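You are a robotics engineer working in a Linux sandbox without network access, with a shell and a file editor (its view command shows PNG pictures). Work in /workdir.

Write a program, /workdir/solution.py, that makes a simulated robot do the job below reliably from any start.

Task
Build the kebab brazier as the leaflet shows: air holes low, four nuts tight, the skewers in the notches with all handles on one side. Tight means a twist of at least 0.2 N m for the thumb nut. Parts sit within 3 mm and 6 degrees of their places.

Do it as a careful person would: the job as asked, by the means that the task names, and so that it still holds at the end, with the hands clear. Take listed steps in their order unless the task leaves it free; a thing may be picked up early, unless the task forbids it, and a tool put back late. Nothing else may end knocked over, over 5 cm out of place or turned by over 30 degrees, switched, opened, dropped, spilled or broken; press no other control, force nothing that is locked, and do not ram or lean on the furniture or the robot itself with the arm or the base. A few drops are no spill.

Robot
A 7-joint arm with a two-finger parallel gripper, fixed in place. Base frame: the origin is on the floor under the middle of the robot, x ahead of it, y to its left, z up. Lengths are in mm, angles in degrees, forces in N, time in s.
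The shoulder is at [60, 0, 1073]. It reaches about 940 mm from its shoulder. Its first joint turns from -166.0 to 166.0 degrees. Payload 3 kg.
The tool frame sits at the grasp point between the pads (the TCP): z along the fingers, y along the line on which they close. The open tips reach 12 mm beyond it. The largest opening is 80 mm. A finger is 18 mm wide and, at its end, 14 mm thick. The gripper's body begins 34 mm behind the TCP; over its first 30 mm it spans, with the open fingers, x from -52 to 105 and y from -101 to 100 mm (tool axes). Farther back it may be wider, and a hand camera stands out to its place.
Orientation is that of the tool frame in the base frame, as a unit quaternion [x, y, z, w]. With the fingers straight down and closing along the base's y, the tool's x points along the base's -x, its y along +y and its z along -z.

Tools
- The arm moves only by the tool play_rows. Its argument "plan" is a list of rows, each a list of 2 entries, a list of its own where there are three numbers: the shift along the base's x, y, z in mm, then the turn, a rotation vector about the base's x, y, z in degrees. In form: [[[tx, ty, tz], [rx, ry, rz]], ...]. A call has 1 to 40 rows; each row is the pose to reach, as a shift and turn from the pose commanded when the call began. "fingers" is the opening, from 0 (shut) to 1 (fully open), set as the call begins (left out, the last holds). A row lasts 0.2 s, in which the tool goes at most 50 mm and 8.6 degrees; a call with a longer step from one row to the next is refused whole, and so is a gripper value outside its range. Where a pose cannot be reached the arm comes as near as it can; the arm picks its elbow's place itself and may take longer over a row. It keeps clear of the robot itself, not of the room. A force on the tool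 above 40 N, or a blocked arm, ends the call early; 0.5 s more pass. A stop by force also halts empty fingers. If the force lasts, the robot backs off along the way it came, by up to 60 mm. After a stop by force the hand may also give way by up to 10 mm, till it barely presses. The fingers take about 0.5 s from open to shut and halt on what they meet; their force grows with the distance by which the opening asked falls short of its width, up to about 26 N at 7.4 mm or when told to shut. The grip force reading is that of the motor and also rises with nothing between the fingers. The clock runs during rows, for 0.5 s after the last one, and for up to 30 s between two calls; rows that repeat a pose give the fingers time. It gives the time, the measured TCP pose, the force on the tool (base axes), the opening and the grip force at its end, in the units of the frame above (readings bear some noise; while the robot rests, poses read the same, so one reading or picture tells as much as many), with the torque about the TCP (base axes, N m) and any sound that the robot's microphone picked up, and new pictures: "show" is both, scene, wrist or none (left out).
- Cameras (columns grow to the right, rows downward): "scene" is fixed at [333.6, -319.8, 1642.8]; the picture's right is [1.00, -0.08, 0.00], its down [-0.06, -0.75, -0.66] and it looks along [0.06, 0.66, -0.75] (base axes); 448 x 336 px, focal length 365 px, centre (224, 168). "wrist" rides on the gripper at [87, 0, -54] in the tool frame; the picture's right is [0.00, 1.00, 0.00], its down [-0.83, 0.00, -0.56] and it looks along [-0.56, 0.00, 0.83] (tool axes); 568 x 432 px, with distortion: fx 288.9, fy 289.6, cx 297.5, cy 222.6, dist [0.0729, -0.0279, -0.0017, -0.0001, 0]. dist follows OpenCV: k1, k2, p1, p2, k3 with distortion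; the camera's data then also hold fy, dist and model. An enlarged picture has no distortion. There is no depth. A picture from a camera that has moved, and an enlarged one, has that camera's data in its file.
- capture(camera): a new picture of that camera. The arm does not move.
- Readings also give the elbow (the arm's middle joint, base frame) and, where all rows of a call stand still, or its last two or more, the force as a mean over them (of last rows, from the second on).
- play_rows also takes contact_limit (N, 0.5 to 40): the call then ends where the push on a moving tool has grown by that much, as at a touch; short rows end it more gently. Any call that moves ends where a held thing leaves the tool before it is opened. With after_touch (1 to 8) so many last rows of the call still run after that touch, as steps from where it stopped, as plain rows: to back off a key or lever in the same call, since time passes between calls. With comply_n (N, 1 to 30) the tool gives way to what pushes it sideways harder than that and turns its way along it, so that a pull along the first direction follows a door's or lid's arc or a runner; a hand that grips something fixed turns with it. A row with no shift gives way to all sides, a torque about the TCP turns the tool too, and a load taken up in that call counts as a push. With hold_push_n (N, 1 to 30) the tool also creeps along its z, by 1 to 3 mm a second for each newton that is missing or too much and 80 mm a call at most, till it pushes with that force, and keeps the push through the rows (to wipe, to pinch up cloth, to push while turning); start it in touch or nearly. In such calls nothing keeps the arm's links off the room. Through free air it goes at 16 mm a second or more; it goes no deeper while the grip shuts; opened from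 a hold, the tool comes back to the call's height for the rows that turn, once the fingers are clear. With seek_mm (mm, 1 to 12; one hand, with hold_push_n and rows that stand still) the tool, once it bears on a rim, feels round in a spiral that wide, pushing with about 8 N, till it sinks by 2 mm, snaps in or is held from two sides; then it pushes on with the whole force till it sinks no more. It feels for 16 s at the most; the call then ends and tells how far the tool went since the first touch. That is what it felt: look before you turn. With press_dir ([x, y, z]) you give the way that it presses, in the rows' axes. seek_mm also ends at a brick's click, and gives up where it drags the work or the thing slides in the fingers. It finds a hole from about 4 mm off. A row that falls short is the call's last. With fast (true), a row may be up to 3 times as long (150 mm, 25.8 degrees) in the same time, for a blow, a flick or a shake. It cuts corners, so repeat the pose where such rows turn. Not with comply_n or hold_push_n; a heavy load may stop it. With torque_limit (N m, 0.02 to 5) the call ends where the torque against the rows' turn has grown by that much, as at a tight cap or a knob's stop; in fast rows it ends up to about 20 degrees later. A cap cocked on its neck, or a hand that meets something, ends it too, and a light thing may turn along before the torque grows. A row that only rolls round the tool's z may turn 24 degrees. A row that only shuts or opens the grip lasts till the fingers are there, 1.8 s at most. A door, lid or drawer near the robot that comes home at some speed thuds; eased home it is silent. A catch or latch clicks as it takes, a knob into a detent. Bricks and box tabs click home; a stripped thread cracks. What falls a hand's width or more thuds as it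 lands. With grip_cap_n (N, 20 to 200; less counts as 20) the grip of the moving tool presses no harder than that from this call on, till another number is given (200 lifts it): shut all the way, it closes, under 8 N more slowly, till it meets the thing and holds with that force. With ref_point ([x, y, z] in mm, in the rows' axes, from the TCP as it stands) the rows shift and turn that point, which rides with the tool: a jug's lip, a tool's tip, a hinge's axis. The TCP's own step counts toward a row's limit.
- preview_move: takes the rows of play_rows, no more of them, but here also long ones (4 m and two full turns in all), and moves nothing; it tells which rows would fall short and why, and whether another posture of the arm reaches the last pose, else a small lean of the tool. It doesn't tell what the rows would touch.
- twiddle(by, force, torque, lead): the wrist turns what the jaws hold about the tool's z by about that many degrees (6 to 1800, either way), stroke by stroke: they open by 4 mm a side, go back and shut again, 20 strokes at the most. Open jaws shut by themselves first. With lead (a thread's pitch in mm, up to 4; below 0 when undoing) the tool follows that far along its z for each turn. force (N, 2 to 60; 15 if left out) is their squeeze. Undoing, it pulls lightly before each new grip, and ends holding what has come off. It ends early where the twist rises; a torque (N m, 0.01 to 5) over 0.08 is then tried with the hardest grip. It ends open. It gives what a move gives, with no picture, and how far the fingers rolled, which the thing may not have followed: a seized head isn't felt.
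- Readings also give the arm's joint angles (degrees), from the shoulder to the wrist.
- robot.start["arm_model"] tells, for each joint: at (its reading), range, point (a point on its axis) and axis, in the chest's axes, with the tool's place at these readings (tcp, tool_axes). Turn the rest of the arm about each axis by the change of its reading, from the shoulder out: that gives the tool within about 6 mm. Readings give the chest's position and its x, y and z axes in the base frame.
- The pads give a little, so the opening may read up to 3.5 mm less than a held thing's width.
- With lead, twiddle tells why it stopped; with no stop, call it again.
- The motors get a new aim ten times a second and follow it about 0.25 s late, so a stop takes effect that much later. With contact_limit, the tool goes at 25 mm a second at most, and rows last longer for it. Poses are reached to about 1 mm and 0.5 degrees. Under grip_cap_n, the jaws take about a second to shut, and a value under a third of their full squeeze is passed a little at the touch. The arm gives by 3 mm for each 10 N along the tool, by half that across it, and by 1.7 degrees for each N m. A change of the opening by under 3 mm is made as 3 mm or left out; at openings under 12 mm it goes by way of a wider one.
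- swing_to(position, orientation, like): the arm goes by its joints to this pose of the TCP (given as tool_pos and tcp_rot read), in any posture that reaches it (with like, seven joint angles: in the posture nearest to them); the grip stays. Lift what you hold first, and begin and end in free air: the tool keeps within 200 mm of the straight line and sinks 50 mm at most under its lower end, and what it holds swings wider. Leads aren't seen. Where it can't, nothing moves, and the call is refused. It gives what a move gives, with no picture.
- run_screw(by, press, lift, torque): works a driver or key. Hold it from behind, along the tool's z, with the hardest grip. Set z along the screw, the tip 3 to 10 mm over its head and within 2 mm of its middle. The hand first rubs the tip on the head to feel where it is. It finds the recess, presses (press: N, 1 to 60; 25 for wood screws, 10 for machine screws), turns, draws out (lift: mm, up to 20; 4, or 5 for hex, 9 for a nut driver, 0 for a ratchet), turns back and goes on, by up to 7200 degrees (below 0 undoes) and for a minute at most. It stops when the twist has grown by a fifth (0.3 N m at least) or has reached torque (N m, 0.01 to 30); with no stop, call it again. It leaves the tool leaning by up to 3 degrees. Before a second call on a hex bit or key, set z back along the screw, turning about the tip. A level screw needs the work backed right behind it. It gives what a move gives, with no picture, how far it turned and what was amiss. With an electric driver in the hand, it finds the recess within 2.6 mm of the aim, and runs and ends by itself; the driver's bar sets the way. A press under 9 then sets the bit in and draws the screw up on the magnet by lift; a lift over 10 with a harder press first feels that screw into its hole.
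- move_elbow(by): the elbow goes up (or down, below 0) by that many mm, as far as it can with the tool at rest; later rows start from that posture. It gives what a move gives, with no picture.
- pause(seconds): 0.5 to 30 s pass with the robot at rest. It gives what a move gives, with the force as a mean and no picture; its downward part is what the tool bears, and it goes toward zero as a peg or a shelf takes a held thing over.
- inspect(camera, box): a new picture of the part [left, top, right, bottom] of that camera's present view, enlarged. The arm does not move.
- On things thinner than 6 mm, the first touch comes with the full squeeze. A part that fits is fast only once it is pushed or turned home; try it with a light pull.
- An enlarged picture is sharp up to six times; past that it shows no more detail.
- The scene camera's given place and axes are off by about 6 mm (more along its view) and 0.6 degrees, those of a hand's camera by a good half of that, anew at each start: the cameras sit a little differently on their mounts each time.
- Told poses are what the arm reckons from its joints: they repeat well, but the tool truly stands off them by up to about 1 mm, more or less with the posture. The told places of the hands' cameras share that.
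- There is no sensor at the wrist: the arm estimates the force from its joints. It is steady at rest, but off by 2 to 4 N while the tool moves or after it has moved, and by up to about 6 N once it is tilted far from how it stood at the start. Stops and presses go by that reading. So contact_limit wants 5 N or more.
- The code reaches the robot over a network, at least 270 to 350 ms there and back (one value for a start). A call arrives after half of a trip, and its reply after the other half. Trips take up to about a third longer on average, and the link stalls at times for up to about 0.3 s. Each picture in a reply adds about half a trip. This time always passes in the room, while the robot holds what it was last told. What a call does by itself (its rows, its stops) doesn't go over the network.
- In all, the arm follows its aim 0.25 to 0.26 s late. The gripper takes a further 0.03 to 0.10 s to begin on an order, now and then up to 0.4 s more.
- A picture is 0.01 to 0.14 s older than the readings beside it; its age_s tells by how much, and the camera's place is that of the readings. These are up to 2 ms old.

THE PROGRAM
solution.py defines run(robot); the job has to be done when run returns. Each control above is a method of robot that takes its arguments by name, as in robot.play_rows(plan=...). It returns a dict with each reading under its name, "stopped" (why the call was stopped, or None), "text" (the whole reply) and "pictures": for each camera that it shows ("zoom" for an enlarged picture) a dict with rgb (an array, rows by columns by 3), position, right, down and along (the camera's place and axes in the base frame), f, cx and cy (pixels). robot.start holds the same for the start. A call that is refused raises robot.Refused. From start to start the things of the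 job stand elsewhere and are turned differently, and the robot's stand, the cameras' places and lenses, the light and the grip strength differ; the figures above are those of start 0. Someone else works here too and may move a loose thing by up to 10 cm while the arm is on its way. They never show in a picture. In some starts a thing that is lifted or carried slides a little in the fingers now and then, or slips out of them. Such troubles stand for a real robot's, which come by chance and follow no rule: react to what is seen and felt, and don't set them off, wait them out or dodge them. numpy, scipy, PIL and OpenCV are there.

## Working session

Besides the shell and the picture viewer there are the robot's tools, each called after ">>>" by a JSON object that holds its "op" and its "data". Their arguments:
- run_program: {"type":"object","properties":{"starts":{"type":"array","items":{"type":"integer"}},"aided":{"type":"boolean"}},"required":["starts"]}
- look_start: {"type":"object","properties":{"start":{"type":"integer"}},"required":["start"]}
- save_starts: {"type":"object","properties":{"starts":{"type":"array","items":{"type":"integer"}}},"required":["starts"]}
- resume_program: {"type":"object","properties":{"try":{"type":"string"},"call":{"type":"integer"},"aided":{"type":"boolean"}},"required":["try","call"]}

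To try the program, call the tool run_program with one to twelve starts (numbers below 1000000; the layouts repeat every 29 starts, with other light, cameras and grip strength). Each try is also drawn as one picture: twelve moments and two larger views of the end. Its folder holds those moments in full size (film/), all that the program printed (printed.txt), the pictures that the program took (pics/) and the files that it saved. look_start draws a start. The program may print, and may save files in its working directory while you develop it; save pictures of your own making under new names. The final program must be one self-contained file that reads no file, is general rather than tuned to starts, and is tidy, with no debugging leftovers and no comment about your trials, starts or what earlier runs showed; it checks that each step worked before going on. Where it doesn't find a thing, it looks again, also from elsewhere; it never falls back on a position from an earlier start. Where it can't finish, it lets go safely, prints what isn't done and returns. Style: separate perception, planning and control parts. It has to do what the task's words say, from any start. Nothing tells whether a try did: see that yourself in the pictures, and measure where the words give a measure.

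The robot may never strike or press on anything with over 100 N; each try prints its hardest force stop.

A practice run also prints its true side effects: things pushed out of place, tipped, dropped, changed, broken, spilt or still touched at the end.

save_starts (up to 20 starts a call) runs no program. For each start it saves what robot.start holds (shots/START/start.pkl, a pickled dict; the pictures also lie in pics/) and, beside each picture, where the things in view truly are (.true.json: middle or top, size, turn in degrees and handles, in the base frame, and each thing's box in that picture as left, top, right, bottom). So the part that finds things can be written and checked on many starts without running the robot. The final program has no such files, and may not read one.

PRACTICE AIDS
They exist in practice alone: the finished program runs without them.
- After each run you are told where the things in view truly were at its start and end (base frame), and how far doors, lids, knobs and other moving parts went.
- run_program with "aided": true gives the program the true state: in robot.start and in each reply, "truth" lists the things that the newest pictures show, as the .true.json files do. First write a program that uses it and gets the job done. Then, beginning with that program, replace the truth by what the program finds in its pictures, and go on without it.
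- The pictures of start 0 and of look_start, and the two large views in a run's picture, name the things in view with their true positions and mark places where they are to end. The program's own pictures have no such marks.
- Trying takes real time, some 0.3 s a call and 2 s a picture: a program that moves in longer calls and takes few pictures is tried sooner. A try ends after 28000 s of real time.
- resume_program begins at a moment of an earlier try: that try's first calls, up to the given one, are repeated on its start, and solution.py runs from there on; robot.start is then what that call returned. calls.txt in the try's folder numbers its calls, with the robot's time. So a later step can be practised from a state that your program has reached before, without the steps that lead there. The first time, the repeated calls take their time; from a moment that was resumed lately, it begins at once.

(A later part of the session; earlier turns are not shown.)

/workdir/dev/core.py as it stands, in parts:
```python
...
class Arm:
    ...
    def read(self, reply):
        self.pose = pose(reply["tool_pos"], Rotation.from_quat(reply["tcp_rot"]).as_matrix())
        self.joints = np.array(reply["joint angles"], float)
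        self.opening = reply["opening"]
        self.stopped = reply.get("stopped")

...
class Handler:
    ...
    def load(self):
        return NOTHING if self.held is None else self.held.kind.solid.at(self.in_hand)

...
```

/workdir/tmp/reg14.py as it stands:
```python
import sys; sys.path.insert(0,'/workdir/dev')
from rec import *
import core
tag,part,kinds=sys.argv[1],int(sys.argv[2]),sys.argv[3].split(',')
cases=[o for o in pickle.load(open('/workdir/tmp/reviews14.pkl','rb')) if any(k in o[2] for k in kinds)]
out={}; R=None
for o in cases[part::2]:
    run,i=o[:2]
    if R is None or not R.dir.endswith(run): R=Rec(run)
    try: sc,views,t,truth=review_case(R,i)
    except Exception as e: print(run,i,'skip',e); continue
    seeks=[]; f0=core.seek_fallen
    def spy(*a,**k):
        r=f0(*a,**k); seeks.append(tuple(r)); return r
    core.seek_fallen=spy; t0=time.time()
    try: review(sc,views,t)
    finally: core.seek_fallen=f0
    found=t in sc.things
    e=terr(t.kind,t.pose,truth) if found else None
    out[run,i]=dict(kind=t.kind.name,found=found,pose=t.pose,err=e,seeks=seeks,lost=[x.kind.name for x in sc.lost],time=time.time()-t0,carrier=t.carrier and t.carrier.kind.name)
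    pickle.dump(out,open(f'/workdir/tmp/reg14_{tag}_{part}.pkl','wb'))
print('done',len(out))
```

```bash
cd /workdir && kill 16361; (nohup python3 tmp/reg14.py v2 1 plate > tmp/reg14_v2b.log 2>&1 &); sleep 1; python3 - <<'E'
import pickle,numpy as np
from collections import Counter
A={}
for p in (0,1): A.update(pickle.load(open(f'/workdir/tmp/reg14_v1_{p}.pkl','rb')))
B=pickle.load(open('/workdir/tmp/reg14_v2_0.pkl','rb'))
def st(r): return 'LOST' if not r['found'] else 'unk' if r['err'] is None else 'ok' if np.linalg.norm(r['err'][:3])<7 else 'BAD'
print(len(B),len([o for o in pickle.load(open('/workdir/tmp/reviews14.pkl','rb')) if 'plate' in o[2]]),Counter((st(A[k]) if k in A else None,st(B[k])) for k in B),np.mean([r['time'] for r in B.values()]))
E
cat src/60_planner.py
```

```text
97 223 Counter({('ok', 'ok'): 65, (None, 'ok'): 16, ('BAD', 'BAD'): 4, ('LOST', 'LOST'): 4, (None, 'BAD'): 4, (None, 'LOST'): 3, ('LOST', 'ok'): 1}) 17.63556007994819
# ----------------------------------------------------------------------------
# Planning: which thing to take, how, and by what way
# ----------------------------------------------------------------------------

Hold = namedtuple("Hold", "frame tool opening cost")
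Plan = namedtuple("Plan", "action thing grip pick place outcome cost")
SEAT, PARK, TURN, TOW, DRAG, TIGHTEN = "seat", "park", "turn", "tow", "drag", "tighten"
APPROACH = 40.0


def first(options):
    return next(filter(None, options), None)


def backed(tool, length):
    """Where the hand comes from on its way to a grip: from above, or along its fingers if it leans far over."""
    back = UP if lean_of(tool) < 47 else -tool[:3, 2]
    return pose(length * unit(back - (back @ tool[:3, 1]) * tool[:3, 1])) @ tool


def is_under(lower, upper):
    return np.linalg.norm((upper - lower)[:2, 3]) < 2


def swept(plan, *holds):
    """The room that the hand and the thing take up at some holds of a plan."""
    load = plan.thing.kind.solid.at(inverse(plan.grip.tool))
    return Solid.union((HAND_BODY + finger_solid(hold.opening) + load).at(backed(hold.tool, length))
                       for hold in holds for length in (0, APPROACH))


class Obstacles:
    """The table and the things on it."""

    HORIZON = 15.0

    def __init__(self, scene, *without):
        self.clouds = [np.ascontiguousarray(thing.skin.T) for thing in scene.things if thing not in without]
        self.lows = np.array([cloud.min(1) for cloud in self.clouds]) - self.HORIZON
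        self.highs = np.array([cloud.max(1) for cloud in self.clouds]) + self.HORIZON
        self.table = scene.table

    def gap(self, solid, with_table=True):
        corners = np.vstack(solid.corners())
        low, high = corners.min(0), corners.max(0)
        gaps = [self.HORIZON, low[2] - self.table if with_table else np.inf]
        for index in np.flatnonzero(np.all((self.lows < high) & (self.highs > low), axis=1)):
            cloud = self.clouds[index]
            near = np.all((cloud > low[:, None] - self.HORIZON) & (cloud < high[:, None] + self.HORIZON), axis=0)
            gaps.append(solid.gap(cloud[:, near]))
        return min(gaps)


class TableMap:
    """How far each spot lies from the nearest thing, and how far within the ground that is known to be table."""

    CELL = 4.0

    def __init__(self, scene, *without):
        self.table = scene.table
        self.origin = scene.ground.min(0) - 10 * self.CELL
        inside = np.zeros(((scene.ground.max(0) - self.origin) / self.CELL + 10).astype(int)[::-1], np.uint8)
        cv2.fillConvexPoly(inside, np.int32(self.cells(scene.ground)), 1)
        free = np.ones_like(inside)
        taken = np.int32(self.cells(np.hstack(Obstacles(scene, *without).clouds).T))
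        taken = taken[np.all((taken >= 0) & (taken < inside.shape[::-1]), axis=1)]
        free[taken[:, 1], taken[:, 0]] = 0
        self.rooms = cv2.distanceTransform(free, cv2.DIST_L2, 3) * self.CELL * inside
        self.depths = cv2.distanceTransform(inside, cv2.DIST_L2, 3) * self.CELL

    def cells(self, points):
        return (points[..., :2] - self.origin) / self.CELL

    def room(self, points):
        return sample(self.rooms, self.cells(points))

    def depth(self, points):
        return sample(self.depths, self.cells(points))

    def free_spots(self, stride):
        spots = np.argwhere(self.rooms[::stride, ::stride] > 15)[:, ::-1] * stride * self.CELL + self.origin
        return np.c_[spots, np.full(len(spots), self.table)]


class Planner:
    CRUISE = 135.0
    HANDLING = 6.0
    AWKWARD = 20.0
    TOW_LIMIT = 40.0
    LEANS = (0, 2.5, -2.5, 5, -5, 7.5, -7.5)
    PICK_SLACKS = (20.0, 15.0, 10.0)
    RELEASE_SLACKS = (13.0, 9.0)

    def __init__(self, kinematics, scene):
        self.kinematics = kinematics
        self.scene = scene

    def aloft(self, tool, load=NOTHING):
        """The pose straight over another in which hand and load clear all that stands on the table."""
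        solid = (HAND_BODY + finger_solid(40) + load).at(tool)
        return shift(z=self.scene.table + max(self.CRUISE, self.scene.top + 15) - lowest(solid)) @ tool

    def is_handy(self, tool):
        """Whether a pose is worth trying at all."""
        return (lean_of(tool) < 92 and roll_of(tool) < 42 and self.kinematics.slack(tool) > 0
                and lowest(HAND_BODY.at(tool)) > self.scene.table + 3)

    def strain(self, tool):
        """How near a pose takes the arm to its limits; None if beyond them."""
        joints = self.kinematics.solve(tool)
        if joints is None:
            return None
        return (3 * ramp(self.kinematics.leeway(joints), 3 * Kinematics.JOINT_MARGIN, 0).sum() + abs(joints[2]) / 15
                + 5 * ramp(self.kinematics.slack(tool), 15, 0))

    def try_hold(self, kind, frame, grip, obstacles, slacks):
        """The hand on a thing that lies at a pose, if it gets there and away again."""
        tool = frame @ grip.tool
        if not self.is_handy(tool):
            return None
        ready = backed(tool, APPROACH)
        body = obstacles.gap(Solid.union(HAND_BODY.at(each) for each in (tool, backed(tool, 25), shift(z=60) @ ready)))
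        if body < 3:
            return None
        way = [tool, backed(tool, 25), shift(z=30) @ ready]
        gaps = {slack: obstacles.gap(Solid.union(finger_solid(grip.width + slack).at(each) for each in way))
                for slack in slacks}
        slack = max(slacks, key=lambda each: min(gaps[each], each / 2) + each / 100)
        if gaps[slack] < 0.5 - grip.sink:
            return None
        load = kind.solid.at(inverse(grip.tool))
        tops = [self.aloft(each, load) for each in ([tool] if is_under(tool, ready) else [tool, ready])]
        body = min(body, *(obstacles.gap(HAND_BODY.at(top)) for top in tops))
        strains = [self.strain(each) for each in [tool] + tops] if body >= 3 else [None]
        if None in strains:
            return None
        cost = (max(strains) + 12 * ramp(body, 11, 3) ** 2 + 12 * ramp(gaps[slack], 4.5, 0.5) ** 2
                + 6 * ramp(lean_of(tool), 47, 90) + roll_of(tool) / 10)
        return Hold(frame, tool, grip.width + slack, cost)

    def hold(self, kind, frame, grip, obstacles, slacks, leans=(0,)):
        """The best hold on any of a thing's twins; a plate may lean a little in its slot."""
        best = None
        for lean, twin in product(leans, kind.twins(frame)):
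            leaning = twin @ turn(x=lean)
            if (best is None or best.cost > max(abs(lean), 0.5)) and (not lean or tilt_of(leaning) < 7.5):
                hold = self.try_hold(kind, leaning, grip, obstacles, slacks)
                if hold is not None and (best is None or hold.cost + abs(lean) < best.cost):
                    best = hold._replace(cost=hold.cost + abs(lean))
        return best

    def pick(self, thing, grip, obstacles):
        """The best hold on a thing as it lies. The jaws square up a rail on its side, or a plate that is pinched."""
        frame, roll = thing.pose, np.degrees(np.arctan2(thing.pose[2, 1], thing.pose[2, 2]))
        squaring = turn(x=90 * np.sign(roll) - roll)
        if thing.kind is RAIL and abs(roll) > 90:
            frame = frame @ about((0, 7 * np.sign(roll), 3), squaring)
        elif grip.sink and abs(abs(roll) - 90) < 14:
            frame = frame @ about((0, 0, 60 * (abs(roll) > 90)), squaring)
        slotted = thing.carrier is not None and thing.carrier.kind is RACK and tilt_of(frame) < 12
        hold = self.hold(thing.kind, frame, grip, obstacles, self.PICK_SLACKS, self.LEANS if slotted else (0,))
        doubt = (8 * sum(grip is failed for failed in thing.failed_grips)
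                 + 30 * (thing.kind is SKEWER and thing.fallen and grip.width > 10))
        return hold and hold._replace(cost=hold.cost + doubt)

    def righting(self, plate):
        """Grips and holds on a leaning plate that stand it up about its lower edge as the jaws close."""
        roll = np.degrees(np.arctan2(plate.pose[2, 1], plate.pose[2, 2]))
        if plate.kind not in PLATES or not 12 < abs(roll) < 75:
            return []
        around, rest, picks = Obstacles(self.scene), Obstacles(self.scene, plate), []
        for grip, way in product(RIGHTING_GRIPS, (0, 12, 24, 34)):
            frame = plate.pose @ turn(x=-np.clip(roll, -way, way))
            slack = min(2 * plate.kind.size[2] * np.sin(np.radians(way)) + 20, 76)
            hold = self.hold(plate.kind, frame, grip, around, [slack])
            closing = Solid.union(finger_solid(opening) for opening in spaced(0, slack, 13))
            if hold is not None and rest.gap(closing.at(hold.tool)) > 2:
                picks.append((grip, hold._replace(cost=hold.cost + way / 6)))
        return picks

    def direct(self, thing):
        """The best way to take a thing straight to a free seat, or None."""
        around, rest, best = Obstacles(self.scene), Obstacles(self.scene, thing), None
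        seats = self.free_seats(thing.kind, [other for other in self.scene.loose(thing.kind) if other is not thing])
        for grip in sorted(GRIPS[thing.kind], key=lambda each: each.cost):
            if best is not None and grip.cost + 2 >= best.cost:
                break
            pick = self.pick(thing, grip, around) if grip.exact else None
            for rank, seat in enumerate(seats if pick else ()):
                cost = grip.cost + pick.cost + 5 * rank
                if best is None or cost < best.cost:
                    place = self.hold(thing.kind, seat, grip, rest, self.RELEASE_SLACKS)
                    if place is not None and (best is None or cost + place.cost < best.cost):
                        outcome = Thing(thing.kind, place.frame, self.scene.base)
                        best = Plan(SEAT, thing, grip, pick, place, outcome, cost + place.cost)
        return best

    def free_seats(self, kind, waiting=()):
        """The seats that are still empty, those farthest from the waiting things first."""
        return sorted(self.scene.vacant(kind),
                      key=lambda seat: -min((distance(seat, thing.pose) for thing in waiting), default=0))

    def slack_nuts(self):
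        return [nut for nut in self.scene.of_kind(NUT) if nut.carrier is self.scene.base and not nut.tight]

    def is_open(self, step):
        return bool(self.scene.vacant(step) or step is NUT and self.slack_nuts())

    def first_open(self, last):
        """The first step up to another that is not done, or None."""
        return first(step for step in STEPS[:STEPS.index(last) + 1] if self.is_open(step))

    def next_move(self, step):
        """The next thing to do toward a step, or None if the arm can get at none of its things."""
        begun = len(self.scene.vacant(step)) < len(SEATS[step])
        loose = self.scene.loose(step)
        return (first(map(self.tightening, self.slack_nuts())) or self.tidying(step)
                or not begun and (self.clearing(step) or self.towing(step)) or self.seating(step)
                or first(map(self.aside, loose)) or self.towing(step)
                or first(self.unblocking(thing, last_resort=False) or self.dragging(thing) for thing in loose)
                or first(map(self.unblocking, loose)))

    def seating(self, step):
        """What to put in next: an easy thing, and one near the base before the work is in its way."""
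        return min(filter(None, map(self.direct, self.scene.loose(step))), default=None,
                   key=lambda plan: plan.cost + 50 * self.is_covered(plan.thing)
                   + distance(plan.thing.pose, self.scene.base.pose) / 25)

    def tightening(self, nut):
        hold = self.hold(NUT, nut.pose, GRIPS[NUT][0], Obstacles(self.scene, nut), self.RELEASE_SLACKS)
        return hold and Plan(TIGHTEN, nut, GRIPS[NUT][0], hold, hold, nut, hold.cost)

    def tidying(self, step):
        """A way to take up what has fallen: a thing of this step, or any that lies on the work."""
        def taking(thing):
            return thing.kind is step and self.direct(thing) or self.aside(thing)

        inside = [thing for thing in self.scene.loose(*STEPS) if self.scene.is_over_base(thing)]
        return (first(map(taking, inside)) or first(map(self.unblocking, inside))
                or first(taking(thing) for thing in self.scene.loose(step) if thing.fallen and thing not in inside))

    def unblocking(self, thing, last_resort=True):
        """A way to set aside what keeps the hand from a thing; for a plate, as a last resort, the seated ones too."""
        near = [other for other in self.scene.of_kind(*STEPS)
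                if other is not thing and other.solid.gap(thing.skin.T) < 110]
        loose = [other for other in near if other.carrier is not self.scene.base]
        choices = [[other] for other in loose] + [loose] * (len(loose) > 1)
        if last_resort and thing.kind in PLATES:
            walls = [other for other in near if other not in loose and other.kind in PLATES]
            choices += [loose + [wall] for wall in walls] + [loose + walls] * (len(walls) > 1)
        for gone in choices:
            planner = self.supposing(gone)
            freed = planner.direct(thing) or planner.aside(thing) or last_resort and planner.dragging(thing)
            rooms = [swept(freed, freed.pick, freed.place), swept(freed, freed.pick)] if freed else []
            plan = first(self.aside(other, keep_clear=room) for room in rooms for other in gone
                         if room.gap(other.skin.T) < 6)
            if plan is not None:
                return plan
        return None

    def presses(self, thing):
        """Grips and holds with the tips of the shut fingers on a thing's middle."""
        around, picks = Obstacles(self.scene), []
        for yaw, pitch in product(range(0, 360, 20), (0, 15, -15, 30, -30, 42)):
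            tool = downward(thing.centre + 70 * UP, yaw, pitch)
            tool = pose(tool[:3, 3] - transform(tool, (-9 * np.sign(pitch), 0, 12))) @ tool
            for _ in range(8):
                tool = shift(z=1 - finger_solid(0).at(tool).gap(thing.skin.T)) @ tool
            grip = Grip(inverse(thing.pose) @ tool, 0, abs(pitch) / 5, False, 2.5)
            picks.append((grip, self.try_hold(thing.kind, thing.pose, grip, around, [0])))
        return sorted(((grip, pick) for grip, pick in picks if pick), key=lambda entry: entry[0].cost + entry[1].cost)

    def drags(self, thing):
        """The ways to slide a thing with the fingertips onto open table where the hand can take it, the short first."""
        chart, rest, picks = TableMap(self.scene, thing), Obstacles(self.scene, thing), self.presses(thing)
        lying = laid_down(self.scene, thing.kind, thing.pose)
        footprint, gliding = spread_out(transform(lying, thing.kind.skin), 30), thing.solid.at(shift(z=5))
< truncated lines 279-286 >
...come.fallen = True
            onward = self.supposing([thing], [outcome]).prospect(outcome)
            for grip, pick in picks if onward < np.inf else ():
                holds = (self.try_hold(thing.kind, pull @ thing.pose, grip, rest, [0]) for pull in pulls[::-2])
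                place = next(holds)
                if place and all(holds):
                    yield Plan(DRAG, thing, grip, pick, place, outcome, grip.cost + pick.cost + onward + length / 10)
                    break

    def dragging(self, thing):
        return min(islice(self.drags(thing), 8), default=None, key=lambda plan: plan.cost)

    def supposing(self, gone=(), added=()):
        return Planner(self.kinematics, self.scene.supposing(gone, added))

    def at_step(self, kind):
        """A planner for the time when the steps before one are done."""
        earlier = STEPS[:STEPS.index(kind)]
        return self.supposing(self.scene.loose(*earlier), [Thing(each, seat, self.scene.base) for each in earlier
                                                           for seat in self.free_seats(each)])

    def outlook(self, thing):
        """What it will cost to take a thing straight to its seat, as the last of its step."""
        others = [other for other in self.scene.loose(thing.kind) if other is not thing]
        seats = self.free_seats(thing.kind, [thing])[:len(others)]
        seated = [Thing(thing.kind, seat, self.scene.base) for seat in seats]
        plan = self.at_step(thing.kind).supposing(others, seated).direct(thing)
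        return np.inf if plan is None else plan.cost

    def prospect(self, thing, rank=np.inf):
        """The same, with halts below a rank on the way if need be."""
        cost = self.outlook(thing)
        plan = self.aside(thing, rank) if cost == np.inf and (thing.fallen or thing.carrier is None) else None
        return cost if plan is None else plan.cost + self.HANDLING

    def clearing(self, step):
        """A way to set aside a thing that the work of a step would hem in, or None."""
        later = STEPS[STEPS.index(step) + 1:]
        for thing in self.scene.loose(*later):
            if thing.carrier is None and self.scene.base.solid.gap(thing.skin.T) < 130:
                cost = self.outlook(thing)
                now = self.aside(thing) if cost > self.AWKWARD else None
                if now is not None and now.cost + self.HANDLING < cost:
                    then = self.at_step(later[0]).aside(thing)
                    if then is None or then.cost > now.cost + 4:
                        return now
        return None

    def berths(self, thing, stance, count=14):
        """Some free spots on the table for a thing in a stance, the roomiest first."""
        chart = TableMap(self.scene, thing)
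        spots = chart.free_spots(3)
        away = np.linalg.norm((spots - self.scene.base.centre)[:, :2], axis=1)
        radii = np.linalg.norm((spots - self.kinematics.shoulder)[:, :2], axis=1)
        appeal = (40 * ramp(away, 120, 240) - np.maximum(np.abs(radii - 590) - 110, 0)
                  - 50 * ramp(chart.depth(spots), 70, 0))
        footprint = spread_out(transform(stance, thing.kind.skin), 30)
        yaws = np.arange(0, 360 / min(thing.kind.folds, 4) if tilt_of(stance) < 1 else 360, 22.5)
        rooms = np.array([chart.room(spots[:, None] + transform(turn(z=yaw), footprint)).min(1) for yaw in yaws])
        worth = np.where(rooms > 14, np.minimum(rooms, 60) + appeal, -np.inf)
        for _ in range(count):
            way, spot = np.unravel_index(worth.argmax(), worth.shape)
            if np.isinf(worth[way, spot]):
                return
            yield level_pose(*spots[spot], yaws[way])
            alike, near = np.abs(wrap(yaws - yaws[way])) < 50, np.linalg.norm(spots - spots[spot], axis=1) < 50
            worth[np.ix_(alike, near)] = -np.inf

    def sites(self, thing, stop, crowded=False):
        """The spots for a halt, the most promising first. In a crowded rack a plate may stand out over an end."""
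        if stop.site is TABLE:
            return self.berths(thing, stop.release)
        if stop.site is WALLS:
            walls = [each for each in self.scene.riders(self.scene.base) if each.kind in PLATES]
            bearers = [self.scene.base] + walls
            spots = [level_pose(0, y, FLOOR + 60, yaw) for y, yaw in product((0, 12, -12), (0, 180)) if len(walls) == 4]
        else:
            room = (RACK.size[0] - np.ptp(transform(stop.release, thing.kind.skin)[:, 0])) / 2 - 5
            xs = [*(spaced(-room, room, 45) if room > 5 else [0]), *both(RACK.size[0] / 2 - 18) * crowded]
            bearers = [self.scene.rack]
            spots = [level_pose(x, SLOT_PITCH * slot, SLOT_FLOOR, yaw)
                     for x, slot, yaw in product(xs, (-1, 0, 1), (0, 180))]
        others = Obstacles(self.scene, thing, *bearers)
        spots = [spot for spot in (bearers[0].pose @ spot for spot in spots)
                 if others.gap(thing.kind.solid.at(spot @ stop.release), with_table=False) > 6]
        return sorted(spots, key=lambda spot: self.kinematics.radius(spot[:3, 3]))

    def aside(self, thing, rank=np.inf, keep_clear=NOTHING):
        """A way to set a thing down, turned over if need be, that brings it nearer to its seat; or None."""
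        around = Obstacles(self.scene)
        picks = [(grip, self.pick(thing, grip, around)) for grip in GRIPS[thing.kind]] + self.righting(thing)
        picks = sorted(((grip, pick) for grip, pick in picks if pick), key=lambda entry: entry[0].cost + entry[1].cost)
        return first(self.halting(thing, picks, stop, keep_clear)
                     for stop in HALTS[thing.kind] if picks and stop.rank < rank)

    def halting(self, thing, picks, stop, keep_clear):
        """The best way to one kind of halt with one of some picks, or None."""
        kind, rest, best = thing.kind, Obstacles(self.scene, thing), None
        plain = stop is HALTS[kind][0] and stop.site is TABLE
        for spot in self.sites(thing, stop, keep_clear is not NOTHING and not stop.rank):
            if keep_clear.gap(transform(spot @ stop.rest, kind.skin).T) < 8:
                continue
            usable = [(grip, pick) for grip, pick in picks
                      if any(self.is_handy(twin @ grip.tool) for twin in kind.twins(spot @ stop.release))][:24]
            places = [(grip, pick, self.hold(kind, spot @ stop.release, grip, rest, self.RELEASE_SLACKS))
                      for grip, pick in usable]
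            ways = [(grip.cost + pick.cost + place.cost, grip, pick, place) for grip, pick, place in places if place]
            cost, grip, pick, place = min(ways, default=(np.inf, None, None, None), key=lambda way: way[0])
            if cost < (np.inf if best is None else best.cost):
                outcome = Thing(kind, place.frame if plain else spot @ stop.rest,
                                self.scene.rack if stop.site is SLOT else None)
                outcome.fallen = not plain
                onward = self.supposing([thing], [outcome]).prospect(outcome, stop.rank)
                if cost + onward < (np.inf if best is None else best.cost):
                    best = Plan(PARK if plain else TURN, thing, grip, pick, place, outcome, cost + onward)
                    if cost + onward < usable[0][0].cost + usable[0][1].cost + (6 if plain else 20 + 30 * stop.rank):
                        break
        return best

    def refuges(self, thing, tool):
        """Where a thing can be set down that is held with the tool at a pose on it, and the carrier there."""
        kind, rack, obstacles = thing.kind, self.scene.rack, Obstacles(self.scene)
        grip = min(GRIPS[kind], key=lambda each: distance(each.tool, tool) + angle(each.tool, tool))._replace(tool=tool)
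        was = Thing(kind, thing.stand)
        if is_slotted(was, rack):
            homes = [(rack.pose @ in_slot(kind, inverse(rack.pose) @ was.pose), SLOT)]
        else:
            homes = [] if self.scene.is_over_base(was) else [(was.pose, TABLE)]
        halts = ((spot @ stop.release, stop.site) for stop in HALTS[kind] for spot in self.sites(thing, stop))
        for frame, site in chain(homes, halts):
            leans = self.LEANS[:5] if site is SLOT else (0,)
            hold = self.hold(kind, frame, grip, obstacles, self.RELEASE_SLACKS, leans)
            if hold is not None:
                yield hold, rack if site is SLOT else None

    def towing(self, step):
        """A way to draw the rack nearer by one of its plates, if it stands too far or in the way; or None."""
        rack = self.scene.rack
        plates = [plate for plate in self.scene.riders(rack) if tilt_of(plate.pose) < 12]
        wanted = [thing for thing in self.scene.loose(step)
                  if rack.solid.gap(thing.skin.T) < 100 and self.prospect(thing) > (25 if thing in plates else 60)]
        if not wanted:
            return None
        limit = self.TOW_LIMIT - distance(rack.pose, rack.home)
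        inward = -rack.pose[:3, 1] * np.sign(rack.pose[:3, 1] @ (rack.centre - self.kinematics.shoulder))
        around, rest = Obstacles(self.scene), Obstacles(self.scene, rack, *plates)
        firm = Obstacles(self.scene, rack, *plates, *self.scene.loose(GRATE, RAIL))
        picks = [(plate, grip, self.pick(plate, grip, around)) for plate, grip in product(plates, TOW_GRIPS)]
        plans = []
        for length in np.arange(10, limit + 1, 5):
            pull = pose(inward * length)
            if firm.gap(rack.solid.at(pull), with_table=False) < 3:
                break
            moved = Thing(RACK, pull @ rack.pose)
            riders = {plate: Thing(plate.kind, pull @ plate.pose, moved) for plate in plates}
            planner = self.supposing([rack, *plates], [moved, *riders.values()])
            onward = max(planner.prospect(riders.get(thing, thing)) for thing in wanted)
            onward += length / 5 + 8 * (rest.gap(rack.solid.at(pull), with_table=False) < 3)
            for plate, grip, pick in picks if onward < np.inf else ():
                place = pick and self.try_hold(plate.kind, pull @ pick.frame, grip, rest, self.RELEASE_SLACKS)
                if place:
                    lever = abs((plate.centre - rack.centre) @ rack.pose[:3, 0])
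                    plans.append(Plan(TOW, plate, grip, pick, place, riders[plate],
                                      grip.cost + pick.cost + onward + lever / 3))
        return min(plans, default=None, key=lambda plan: plan.cost)

    def is_covered(self, thing):
        """Whether another thing lies over it."""
        over = Solid.union(thing.solid.grown(-2).at(shift(z=height)) for height in (12, 24, 36))
        return any(over.contains(other.skin).any() for other in self.scene.things
                   if other is not thing and other.kind not in (BASE, RACK, REST, LEAFLET)
                   and np.linalg.norm(other.centre - thing.centre) < 250)

    def route(self, joints, goal, load, opening):
        """The stops of a way through free air."""
        hand, obstacles = HAND_BODY + finger_solid(opening) + load, Obstacles(self.scene)
        start = self.kinematics.forward(joints)
        needed = min(10.0, obstacles.gap(hand.at(start)) - 2, obstacles.gap(hand.at(goal)) - 2)

        def is_free(stops):
            postures = [joints] + [self.kinematics.solve(stop) for stop in stops]
            if any(posture is None for posture in postures):
                return False
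            return all(obstacles.gap(hand.at(tool)) >= needed for before, after in zip(postures, postures[1:])
                       for tool in self.kinematics.way(before, after, 5))

        def drawn_in(tool, rise):
            inward = max(self.kinematics.radius(tool[:3, 3]) - 580, 0) * heading(self.kinematics.azimuth(tool[:3, 3]))
            return pose(rise * UP - inward) @ tool

        for stops in ([goal], [drawn_in(goal, 40), goal], [drawn_in(start, 40), goal],
                      *[[drawn_in(start, rise), drawn_in(goal, rise), goal] for rise in (40, 110, 190)]):
            if is_free(stops):
                return stops
        raise NoWay("there is no free way for the arm")

    def safe_line(self, start, end, width):
        """The corners of a line that keeps a load over bare table, well within its edges and off the other things."""
        chart = TableMap(self.scene)
        spots = np.vstack([end, start, chart.free_spots(12)])[:, :2]
        steps = spots[None] - spots[:, None]
        points = spots[:, None, None] + steps[:, :, None] * spaced(0.02, 0.98, 0.04)[:, None]
        radii = np.linalg.norm(points - self.kinematics.shoulder[:2], axis=-1)
        risks = (1 + 6 * ramp(chart.depth(points), 80, 0) + 5 * ramp(chart.room(points) - width / 2, 35, 0)
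                 + 8 * ramp(np.abs(radii - 560), 170, 230))
        onward = dijkstra(risks.mean(2) * np.linalg.norm(steps, axis=2) + 30, indices=0, return_predecessors=True)[1]
        line = [1]
        while line[-1]:
            line.append(onward[line[-1]])
        return spots[line]

    def low_way(self, joints, goal, load, opening):
        """Close-set poses that carry a load to a goal no higher than need be; None if there is no such way."""
        corners, last = np.vstack(load.corners()), self.kinematics.solve(goal)
        if last is None:
            return None
        middle, reach = corners.mean(0), np.linalg.norm(corners, axis=1).max()
        hand, obstacles = HAND_BODY + finger_solid(opening), Obstacles(self.scene)
        swaying = hand + load.grown(5 + reach / 16)
        start = self.kinematics.forward(joints)
        line = self.safe_line(transform(start, middle), transform(goal, middle), min(reach, 100))
        run = np.r_[0, np.cumsum(np.linalg.norm(np.diff(line, axis=0), axis=1))]
        way = []
        for share in spaced(0, 1, 1 / max(run[-1] / 20, np.abs(last - joints).max() / 4, 1)):
            spot = np.array([*(np.interp(share * run[-1], run, column) for column in line.T), self.scene.table])
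            tool = self.kinematics.forward(joints + share * (last - joints))
            tool = turn(z=self.kinematics.azimuth(spot) - self.kinematics.azimuth(transform(tool, middle))) @ tool
            tool = self.aloft(pose(spot - transform(tool, middle)) @ tool, load)
            if obstacles.gap((hand + load).at(tool)) < 8:
                return None
            while obstacles.gap(swaying.at(shift(z=-8) @ tool)) >= 12:
                tool = shift(z=-8) @ tool
            way.append(tool)
        heights = np.array([tool[2, 3] for tool in way])
        heights[[0, -1]] = np.maximum(heights[[0, -1]], (start[2, 3], goal[2, 3]))
        apart = np.abs(np.subtract.outer(*2 * [np.arange(len(way))]))
        eased = np.max(heights - 24 * np.maximum(apart - 1, 0), axis=1)
        way = [shift(z=height - tool[2, 3]) @ tool for tool, height in zip(way, eased)]
        return way if all(self.kinematics.solve(tool) is not None for tool in way[::3]) else None
```

```bash
cd /workdir && cat src/00_head.py src/70_arm.py src/75_survey.py; awk 'length>120{print FILENAME": "FNR}' src/*.py; python3 - <<'E'
import ast,re,collections
src=open('/workdir/dev/core.py').read(); t=ast.parse(src)
words=collections.Counter(re.findall(r'[A-Za-z_]\w*',src))
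defs=set()
for n in ast.walk(t):
    if isinstance(n,(ast.FunctionDef,ast.ClassDef)): defs.add(n.name)
    elif isinstance(n,ast.Name) and isinstance(n.ctx,ast.Store): defs.add(n.id)
    elif isinstance(n,ast.Attribute) and isinstance(n.ctx,ast.Store): defs.add(n.attr)
    elif isinstance(n,ast.alias): defs.add(n.asname or n.name)
    elif isinstance(n,ast.arg): defs.add(n.arg)
print([d for d in defs if words[d]<2])
E
```

```text
"""Builds the kebab brazier of the leaflet. Lengths are in mm, angles in degrees, forces in N."""

from collections import namedtuple
from contextlib import suppress
from copy import copy
from itertools import chain, islice, product

import cv2
import numpy as np
from scipy.ndimage import gaussian_filter1d, minimum_filter1d
from scipy.sparse.csgraph import dijkstra
from scipy.spatial import cKDTree
from scipy.spatial.transform import Rotation


class Setback(Exception):
    """Something did not work out; the suspects are the things that may no longer be where they were."""

    def __init__(self, reason, *suspects):
        super().__init__(reason)
        self.suspects = suspects


class NoWay(Setback):
    """The arm cannot get to a pose through free air."""
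# ----------------------------------------------------------------------------
# Control: the arm and the gripper
# ----------------------------------------------------------------------------

class Arm:
    """Moves to absolute poses and keeps the latest readings."""

    FULL_OPENING = 80.0
    ROW_TIME = 0.2
    MOST_ROWS = 40
    LONGEST_ROW, WIDEST_ROW = 48.0, 8.2

    def __init__(self, robot):
        self.robot = robot
        self.kinematics = Kinematics(robot.start)
        self.read(robot.start)
        self.aim = self.pose.copy()

    def read(self, reply):
        self.pose = pose(reply["tool_pos"], Rotation.from_quat(reply["tcp_rot"]).as_matrix())
        self.joints = np.array(reply["joint angles"], float)
        self.opening = reply["opening"]
        self.stopped = reply.get("stopped")

    def order(self, control, aim, **arguments):
        try:
            self.read(control(**arguments))
        except self.robot.Refused as refusal:
            raise Setback(f"the robot refused a move: {refusal}") from refusal
        self.aim = self.pose.copy() if self.stopped or aim is None else aim.copy()

    def swing(self, tool):
        """Go by the joints to a pose; row by row along the same way if the robot finds none."""
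        joints = self.kinematics.solve(tool)
        try:
            self.order(self.robot.swing_to, tool, position=tool[:3, 3].tolist(), like=joints.tolist(),
                       orientation=Rotation.from_matrix(tool[:3, :3]).as_quat().tolist())
        except Setback:
            self.trace(self.kinematics.way(self.joints, joints, 2.5)[1:] + [tool])
        if not self.stopped:
            self.order(self.robot.pause, tool, seconds=0.5)

    def play(self, poses, opening=None, **options):
        if opening is not None:
            options["fingers"] = float(np.clip(opening / self.FULL_OPENING, 0, 1))
        plan = [[(row[:3, 3] - self.aim[:3, 3]).tolist(), rotation_between(self.aim, row).tolist()] for row in poses]
        self.order(self.robot.play_rows, poses[-1], plan=plan, **options)

    def trace(self, poses):
        """Go through some poses, with rows put in between those that lie too far apart."""
        rows = []
        for before, after in zip([self.aim] + poses, poses):
            count = 1 + int(max(distance(before, after) / self.LONGEST_ROW, angle(before, after) / self.WIDEST_ROW))
            rows += [blend(before, after, (index + 1) / count) for index in range(count)]
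        for start in range(0, len(rows), self.MOST_ROWS):
            self.play(rows[start:start + self.MOST_ROWS])
            if self.stopped:
                break

    def slide(self, tool, speed=120.0, **options):
        """Go straight to a pose, easing in and out."""
        rows = max(distance(self.aim, tool) / (speed * self.ROW_TIME), angle(self.aim, tool) / 5.0, 1.0)
        rows = min(int(np.ceil(rows)), self.MOST_ROWS - 1)
        shares = 0.5 - 0.5 * np.cos(np.pi * np.arange(1, rows + 1) / rows)
        self.play([blend(self.aim, tool, share) for share in shares] + [tool], **options)

    def set_opening(self, width):
        """A stop by force halts the fingers too, so they are told again."""
        for _ in range(3):
            self.play([self.aim] * 4, opening=width)
            if not self.stopped:
                break

    def feel(self, width):
        """Bear down on a rim and feel round for the way in."""
        self.play([self.aim] * 3, hold_push_n=8, seek_mm=width, press_dir=[0, 0, -1])
        self.aim = self.pose.copy()

    def pinch(self):
        """Shut the fingers with their tips pressed on what lies under them."""
        for opening, rows in ((None, 3), (0, 7)):
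            self.play([self.aim] * rows, opening, hold_push_n=6, press_dir=[0, 0, -1])
            self.aim = self.pose.copy()

    def rub(self, way):
        """Go a level way with the fingertips pressed on what lies under them."""
        shares = spaced(0, 1, max(8 / np.linalg.norm(way), 1 / (self.MOST_ROWS - 5)))
        self.play([pose(share * way) @ self.aim for share in (0, 0, *shares, 1)], hold_push_n=6, press_dir=[0, 0, -1])
        self.aim = self.pose.copy()

    def twiddle(self, **arguments):
        self.order(self.robot.twiddle, None, **arguments)


class Eye:
    """The camera on the hand."""

    def __init__(self, robot, arm):
        self.robot = robot
        self.arm = arm
        self.lens = View(robot.start["pictures"]["wrist"])
        self.mount = inverse(arm.pose) @ self.lens.told
        self.correction = np.eye(4)
        self.balance = np.ones(3)

    def shoot(self, part=None):
        """A picture, or an enlarged part of it, placed by the tool's own reading."""
        if part is None:
            picture = self.robot.capture(camera="wrist")["pictures"]["wrist"]
        else:
            picture = self.robot.inspect(camera="wrist", box=part)["pictures"]["zoom"]
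        return Shot(dict(picture, position=(self.arm.pose @ self.mount)[:3, 3]), self.arm.pose, self.arm.opening)

    def view(self, shot):
        return View(shot.picture, self.correction, self.balance, finger_solid(shot.opening).at(shot.tool))

    def look(self):
        return self.view(self.shoot())

    def look_closely(self, points, margin=40):
        """A view that is enlarged round some points."""
        whole = self.lens.size
        pixels = self.lens.pixels(transform(inverse(self.arm.pose @ self.mount @ self.correction), points))
        pixels = np.clip(pixels, margin, whole - margin)
        share = np.max((np.ptp(pixels, axis=0) + 2 * margin) / whole)
        if share > 0.85:
            return self.look()
        corner = np.clip((pixels.min(0) + pixels.max(0) - whole * share) / 2, 0, whole * (1 - share))
        return self.view(self.shoot(np.r_[corner, corner + whole * share].astype(int).tolist()))
# ----------------------------------------------------------------------------
# Control: the first look over the table
# ----------------------------------------------------------------------------

Station = namedtuple("Station", "aside radius yaw pitch")
FIRST_STATIONS = [[Station(aside, 600, 180, 17) for aside in group]
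                  for group in ((20, 0, -20), (-45, 45), (70, -70), (-95, 95))]
MAIN_STATIONS = [Station(-46, 610, 180, 17), Station(-20, 480, 180, 25), Station(20, 480, 180, 25),
                 Station(44, 600, 180, 17), Station(24, 720, 335, 22), Station(-24, 720, 335, 22)]
SPARE_STATIONS = [Station(-55, 720, 300, 22), Station(-55, 460, 180, 25), Station(0, 440, 180, 28),
                  Station(55, 460, 180, 25), Station(50, 720, 300, 22), Station(0, 720, 335, 22)]


class Surveyor:
    """Looks the table over, calibrates the hand's camera and builds the scene."""

    HEIGHT = 330.0

    def __init__(self, robot, arm, eye):
        self.robot = robot
        self.arm = arm
        self.eye = eye
        self.kinematics = arm.kinematics

    def visit(self, tools):
        shots = []
        for tool in tools:
            if self.kinematics.solve(tool) is not None:
                self.arm.swing(tool)
                shots.append(self.eye.shoot())
        return shots

    def station_poses(self, stations, centre):
        middle = self.kinematics.azimuth(centre)
        foot = np.r_[self.kinematics.shoulder[:2], centre[2] + self.HEIGHT]
        return [downward(foot + radius * heading(middle + aside), middle + aside + yaw, pitch)
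                for aside, radius, yaw, pitch in stations]

    def seek_base(self):
        centre = work_centre(self.robot.start["pictures"]["scene"])
        if centre is None:
            centre = np.r_[self.arm.pose[:2, 3], np.mean(TABLE_HEIGHTS)]
        shots, under_shoulder = [], np.r_[centre[:2], self.kinematics.shoulder[2] - self.HEIGHT]
        for stations in FIRST_STATIONS:
            shots += self.visit(self.station_poses(stations, under_shoulder))
            self.eye.balance = table_balance([shot.picture for shot in shots], centre)
            pads = pad_view(shots, self.eye.balance)
            self.eye.correction = inverse(pads.told) @ pads.pose
            base = find_base([self.eye.view(shot) for shot in shots], centre)
            if base is not None:
                return shots, base
        raise Setback("the base is nowhere to be seen")

    def survey(self):
        if self.arm.opening < Arm.FULL_OPENING - 2:
            self.arm.set_opening(Arm.FULL_OPENING)
        shots, base = self.seek_base()
        centre = base[:3, 3]
        azimuth = self.kinematics.azimuth(centre)
        shots += self.visit(self.station_poses(MAIN_STATIONS, centre))
        shots += self.visit([downward(centre + (0, 0, 255) + 20 * heading(azimuth + yaw), azimuth + yaw, 14)
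                             for yaw in (345, 270, 180, 95)])
        self.eye.balance = table_balance([shot.picture for shot in shots], centre)
        views = [self.eye.view(shot) for shot in shots]
        self.eye.correction, base = calibrate(views, pad_view(shots, self.eye.balance), shots[0], base)
        scene = Scene(max(BASE.twins(base), key=lambda twin: twin[:3, 1] @ heading(azimuth)))
        scene.take_stock(views)
        if scene.missing():
            shots = self.visit(self.station_poses(SPARE_STATIONS, centre))
            views += [self.eye.view(shot) for shot in shots]
            scene.take_stock(views)
        if scene.missing():
            scene.take_stock(views, 0.6)
        if RACK in scene.missing():
            raise Setback("the rack of plates is nowhere to be seen")
        scene.ground = find_ground(views, scene)
        scene.lost = [Thing(kind, scene.base.pose) for kind in scene.missing() if kind in STEPS
                      for _ in range(STOCK[kind] - len(scene.of_kind(kind)))]
        return scene
['__add__']
```

```bash
cd /workdir && cat src/45_scene.py src/40_calibration.py
```

```text
# ----------------------------------------------------------------------------
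# Perception: what stands where on the table
# ----------------------------------------------------------------------------

STOCK = {BASE: 1, GRATE: 1, RAIL: 2, RACK: 1, REST: 1, POST: 4, NUT: 4, LEAFLET: 1, SKEWER: 5}
TABLE_HEIGHTS = (640.0, 860.0)


def nearest_views(views, point, count=5):
    showing = [view for view in views if sample(view.clear(), view.project(point)).item() > 0.5]
    return sorted(showing, key=lambda view: np.linalg.norm(view.position - point))[:count]


def likeness(views, colour, points):
    """How much some points look like a colour, as a mean over the pictures that show them."""
    shown, alike = np.sum([(sample(view.clear(), view.project(points)).sum(),
                            sample(view.cue(colour.likeness) * view.clear(), view.project(points)).sum())
                           for view in views], axis=0)
    return alike / max(shown, 1e-6)


def break_in_edge(views, frame):
    """How much the gleaming edge along a frame's x fades at the origin, as between two plates."""
    gap, flanks = (transform(frame, box(xs, (-1, 0, 1), [0])) for xs in (spaced(-8, 8, 4), (-40, -32, -24, 24, 32, 40)))
    return likeness(views, GLEAM, flanks) - likeness(views, GLEAM, gap)


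def work_centre(picture):
    """Roughly where the job lies, from the red and brass things in the scene camera's picture."""
    rgb = picture["rgb"].reshape(-1, 3).astype(float)
    view = View(picture, balance=1 / np.median(rgb, axis=0))
    pixels = np.argwhere((view.cue(RED.likeness) > 0.5) | (view.cue(BRASS.likeness) > 0.5))[:, ::-1]
    points = view.at_height(pixels, np.mean(TABLE_HEIGHTS) + 20)
    points = points[np.abs(np.linalg.norm(points[:, :2], axis=1) - 650) < 350]
    if len(points) < 10:
        return None
    crowd = cKDTree(points).query_ball_point(points, 300)
    return np.median(points[max(crowd, key=len)], axis=0)


def find_base(views, centre):
    """The base's pose, which also tells the table's height."""
    found = []
    for height in spaced(*TABLE_HEIGHTS, 20):
        space = ColourSpace(views, (*centre[:2], height), 550, 24, cell=5.0)
        found += space.search(BASE.patches, np.eye(4), BASE.folds, least=0.5)[:1]
    for _, guess in sorted(found, key=lambda entry: -entry[0])[:3]:
        fit = fit_pose(nearest_views(views, guess[:3, 3]), BASE.features, guess, (15, 15, 20, 0, 0, 5), 20)
        if fit.support > 0.3:
            return fit.pose
    return None


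def find_brink(views, feet, yaw):
    """How clearly a straight edge shows beyond some points on the table, and how far out it lies."""
    outward, across, heights = transform(turn(z=-yaw), feet).T
    lines, spots = outward.max() + np.arange(-12, 320, 4), spaced(across.min(), across.max(), 12)
    points = transform(turn(z=yaw), box(lines, spots, [heights.min()])).reshape(len(lines), -1, 3)
    steps, count = 0, 60
    for view in views:
        colours, clear = (sample(image, view.project(points)) for image in (view.cue(logarithm), view.clear()))
        shown = np.minimum(clear[2:], clear[:-2]) > 0.99
        steps = steps + np.sum(np.tanh((colours[2:] - colours[:-2]) / 0.05) * shown[..., None], axis=1)
        count = count + shown.sum(1)
    steps = np.abs(steps).max(1) / count
    return steps.max(), max(lines[steps.argmax() if steps.max() > 0.3 else 0], outward.max())


def find_ground(views, scene):
    """The corners of the table top. It is taken to end at the last thing on it where no edge shows."""
    feet = np.vstack([thing.skin for thing in scene.things])
    feet = feet[feet[:, 2] < scene.table + 12]
    toward = bearing(-feet.mean(0))
    front = max(toward + np.arange(-60, 61, 1.5), key=lambda yaw: find_brink(views, feet, yaw)[0])
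    ahead, left, right = (find_brink(views, feet, front + side)[1] for side in (0, 90, -90))
    return transform(turn(z=front), box((np.min(feet @ heading(front)), ahead), (-right, left), [0]))[[0, 1, 3, 2], :2]


class Scene:
    """The things that are found, lost or in need of another look, and the ground: the outline of the table."""

    def __init__(self, base):
        self.table = base[2, 3]
        self.base = Thing(BASE, base)
        self.things = [self.base]
        self.lost = []
        self.doubtful = []
        self.ground = np.zeros((0, 2))

    def supposing(self, gone=(), added=()):
        """The scene as it would be after a change."""
        scene = copy(self)
        scene.things = [thing for thing in self.things if thing not in gone] + list(added)
        return scene

    @property
    def rack(self):
        return self.of_kind(RACK)[0]

    @property
    def top(self):
        """How high over the table the parts reach."""
        return max(np.max(thing.solid.corners(), axis=(0, 1))[2] for thing in self.of_kind(BASE, *STEPS)) - self.table

    def of_kind(self, *kinds):
        return [thing for thing in self.things if thing.kind in kinds]

    def solid(self, *without):
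        return Solid.union([thing.solid for thing in self.things if thing not in without])

    def loose(self, *kinds):
        return [thing for thing in self.of_kind(*kinds) if thing.carrier is not self.base]

    def is_over_base(self, thing):
        return bool(np.all(np.abs(transform(inverse(self.base.pose), thing.centre)[:2]) < BASE.size[:2] / 2))

    def riders(self, carrier):
        return [thing for thing in self.things if thing.carrier is carrier]

    def move(self, thing, frame):
        for rider in self.riders(thing):
            rider.pose = frame @ inverse(thing.pose) @ rider.pose
        thing.pose = frame

    def missing(self):
        return [kind for kind, count in STOCK.items() if len(self.of_kind(kind)) < count]

    def doubt(self, *things):
        self.doubtful += [thing for thing in things if thing not in self.doubtful]

    def forget(self, thing):
        if thing in self.things:
            self.things.remove(thing)
            thing.stand = thing.pose
        if thing not in self.lost:
            self.lost.append(thing)

    def vacant(self, kind):
        """The seats of a kind that are still empty."""
        seated = [thing.pose for thing in self.of_kind(kind) if thing.carrier is self.base]
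        seats = [self.base.pose @ seat for seat in SEATS[kind]]
        return [seat for seat in seats if all(distance(seat, taken) > 15 for taken in seated)]

    def take_stock(self, views, strictness=1.0):
        """Find the things that are still missing."""
        space = ColourSpace(views, self.base.pose[:3, 3], 750)
        for kind in self.missing():
            for thing in self.discover(kind, space, STOCK[kind] - len(self.of_kind(kind)), strictness):
                if kind is RACK:
                    self.things += [Thing(plate, thing.pose @ place, thing) for plate, place in RACK_LOAD]

    def discover(self, kind, space, count, strictness):
        guesses = [guess for stance in kind.stances
                   for guess in space.search(kind.patches, stance, kind.folds, 0.25 * strictness)]
        found = []
        for _, guess in sorted(guesses, key=lambda entry: -entry[0]):
            if len(found) < count and not self.is_taken(kind, guess):
                fit = self.examine(kind, guess, space.views)
                if fit.support > 0.4 * strictness and not self.is_taken(kind, fit.pose):
                    found.append(Thing(kind, fit.pose))
                    self.things.append(found[-1])
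        return found

    def is_taken(self, kind, frame):
        """Whether a known thing stands where this one is thought to show its colour."""
        points = transform(frame, kind.patches[0].solid.skin(10.0))
        alike = [thing for thing in self.things if set(thing.kind.colours) & set(kind.colours)]
        taken = self.solid().grown(1) + Solid.union(thing.solid.grown((2, 2, 30)) for thing in alike)
        return taken.contains(points).mean() > 0.3

    def is_borne(self, kind, frame):
        """Whether a thing would lie on the table or on something, at a pose."""
        height, skin = lowest(kind.solid.at(frame)) - self.table, transform(frame, kind.skin)
        return height > -5 and (height < 2 and tilt_of(frame) < 4 or self.solid().gap(skin.T) < 5)

    def laid(self, frame, stance):
        """A stance on the table, at a pose's place and heading."""
        return level_pose(*frame[:2, 3], self.table, yaw_of(frame)) @ shift(*-stance[:2, 3]) @ stance

    def examine(self, kind, guess, views):
        """The best fit of a thing near a rough guess."""
        middle = pose(kind.patches[0].solid.frames[:, :3, 3].mean(0))
        views = nearest_views(views, transform(guess, middle[:3, 3]))
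        others = self.solid()

        def fit(features, start, spread, search):
            return fit_pose(views, features, start, spread, search, middle, others)

        if kind is SKEWER:
            guess = fit(kind.features[:1], guess, (8, 5, 8, 0, 8, 8), 7).pose
            ways = [guess @ middle @ turn(z=way) @ inverse(middle) for way in (0, 180)]
            laid = [self.laid(way @ middle, stance @ middle) for way in ways for stance in kind.stances[:2]]
            resting = [fit(kind.features, each @ inverse(middle), (4, 3, 0, 0, 0, 3), 6) for each in laid]
            free = [fit(kind.features, way @ middle @ turn(y=dip) @ inverse(middle), (3, 2, 3, 0, 6, 3), 6)
                    for way in ways for dip in (-5, 0, 5)]
            fits = resting + [each._replace(count=0.9 * each.count) for each in free
                              if all(distance(each.pose, other.pose) > 7 or angle(each.pose, other.pose) > 3.5
                                     for other in resting)]
            fits = [each for each in fits if self.is_borne(kind, each.pose)] or resting
        elif kind is RACK:
            edges, faces = ([piece for plate, place in RACK_LOAD for piece in placed(place, plate.details[index].shape)]
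                            for index in (0, 1))
            features = [Feature(edges, STEEL), Feature(faces + kind.features[0].shape, WOOD)]
            rough = max((fit(features, guess @ shift(along), (10, 3, 0, 0, 0, 2), 6) for along in (-16, -8, 0, 8, 16)),
                        key=lambda each: each.count).pose
            guess = max(kind.twins(rough), key=lambda twin: break_in_edge(views, twin @ shift(0, -SLOT_PITCH, 65)))
            fits = [fit(features, guess, (3, 3, 0, 0, 0, 1), 3)]
        elif kind is NUT:
            fits = [fit(kind.features, guess @ shift(3 * x, 3 * y), (5, 5, 0, 0, 0, 0), 4) for x, y in CORNERS]
        elif kind is POST:
            fits = [fit(kind.features, guess @ turn(z=yaw), (5, 5, 0, 0, 0, 20), 5) for yaw in (0, 30, 60)]
        elif kind is GRATE:
            bed = [Feature(kind.patches[0].solid.corners(), IRON)]
            rough = max((fit(bed, guess @ shift(along, across), (7, 7, 0, 0, 0, 4), 7)
                         for along, across in product((0, -12, 12), repeat=2)), key=merit).pose
            fits = [fit(kind.features, rough @ shift(along), (3, 3, 0, 0, 0, 1.5), 3) for along in range(-16, 17, 4)]
        elif kind is LEAFLET:
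            fits = [fit(kind.features, guess, (15, 15, 0, 0, 0, 4), 15)]
        else:
            fits = [fit(kind.features, guess @ shift(along, across), (7, 7, 0, 0, 0, 4), 7)
                    for along, across in product((0, -10, 10, -20, 20), (0, -8, 8) if kind is REST else [0])]
        return max(fits, key=lambda each: each.count)
# ----------------------------------------------------------------------------
# Perception: where the hand's camera truly sits
# ----------------------------------------------------------------------------

Shot = namedtuple("Shot", "picture tool opening")


def table_balance(pictures, centre):
    """Gains that make the table round a point neutral and about 1 bright."""
    around = box(spaced(-250, 250, 8), spaced(-200, 200, 8), [0]) @ turn(z=bearing(centre) + 90)[:3, :3].T + centre
    colours = np.vstack([sample(view.rgb, view.project(around)) for view in map(View, pictures)])
    colours = colours[colours.min(1) > 0]
    brightness = colours.mean(1)
    return 1.1 / np.median(colours[brightness >= np.median(brightness)], axis=0)


def pad_view(shots, balance):
    """The pads on a light ground, merged from many pictures, with the camera shifted so that they fit."""
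    picture, tool, opening = shots[0]
    merged = np.percentile([shot.picture["rgb"] for shot in shots], 85, axis=0).astype(np.float32)
    view = View(dict(picture, rgb=merged), balance=balance)
    brightness = view.rgb.mean(2)
    expected = [view.mask(Solid(frame, half).at(tool))
                for frame, half in zip(pad_solid(opening).frames, pad_solid(opening).halves)]
    seen = []
    for mask in expected:
        window = cv2.dilate(mask, np.ones((91, 91), np.uint8)) > 0
        dark = window & (brightness < np.percentile(brightness[window], (8, 40)).mean())
        _, labels, sizes, _ = cv2.connectedComponentsWithStats(dark.astype(np.uint8))
        if len(sizes) < 2:
            raise Setback("the pads do not show")
        seen.append(labels == 1 + sizes[1:, cv2.CC_STAT_AREA].argmax())

    def midpoint(masks):
        rays = view.rays([np.argwhere(mask).mean(0)[::-1] for mask in masks])
        return rays.mean(0) * (opening + 9) / abs(rays[1, 0] - rays[0, 0])

    view.pose = view.told @ pose(midpoint(expected) - midpoint(seen))
    view.hand = Solid.of((both(10), both(opening / 2 + 2), (-5, 13))).at(tool)
    return view


def calibrate(views, pads, shot, base):
    """The correction of the camera's told pose and the base's pose, from the outlines of base and pads."""
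    rough = inverse(pads.told) @ pads.pose
    half = shot.opening / 2
    outer = [np.vstack([box([9], (half, half + 9.09), (-4.68, 10.04)), box([-9], (half, half + 8.1), [-4.68])])]
    pad_features = [Feature([piece * (1, side, 1) for piece in outer for side in (-1, 1)], BLACK)]
    spread = np.r_[[3, 3, 3, 0.5, 0.5, 0.5], [10, 10, 10, 5], [0.5, 0.5, 0.5, 0.06, 0.06, 0.06] * len(views)]

    def unpack(values):
        correction = rough @ nudge(values[:6])
        cameras = [view.told @ nudge(own) @ correction for view, own in zip(views, values[10:].reshape(-1, 6))]
        frame = base @ level_pose(*values[6:10])
        return correction, cameras + [pads.told @ correction], [frame] * len(views) + [shot.tool]

    def errors(values):
        return np.concatenate([edge_errors(view, inverse(camera) @ frame, edges)
                               for view, edges, camera, frame in zip(everything, matches, *unpack(values)[1:])])

    everything = views + [pads]
    values = np.zeros(len(spread))
    for reach in (10, 6, 4, 3, 2.5, 2.5):
        matches = []
        for view, camera, frame in zip(everything, *unpack(values)[1:]):
            view.pose = camera
            matches.append(match_outline(view, pad_features if view is pads else BASE.details, frame, reach)[0])
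        values = robust_solve(errors, values, spread, max(0.55 * reach, 0.8))
    correction, cameras, frames = unpack(values)
    for view, camera in zip(everything, cameras):
        view.pose = camera
    if np.median(np.abs(errors(values))) > 0.6:
        raise Setback("the pictures of the base do not agree")
    return correction, frames[0]
```

```bash
cd /workdir && sleep 570; cat tmp/reg14_v2.log tmp/reg14_v2b.log
```

```text
done 112
```

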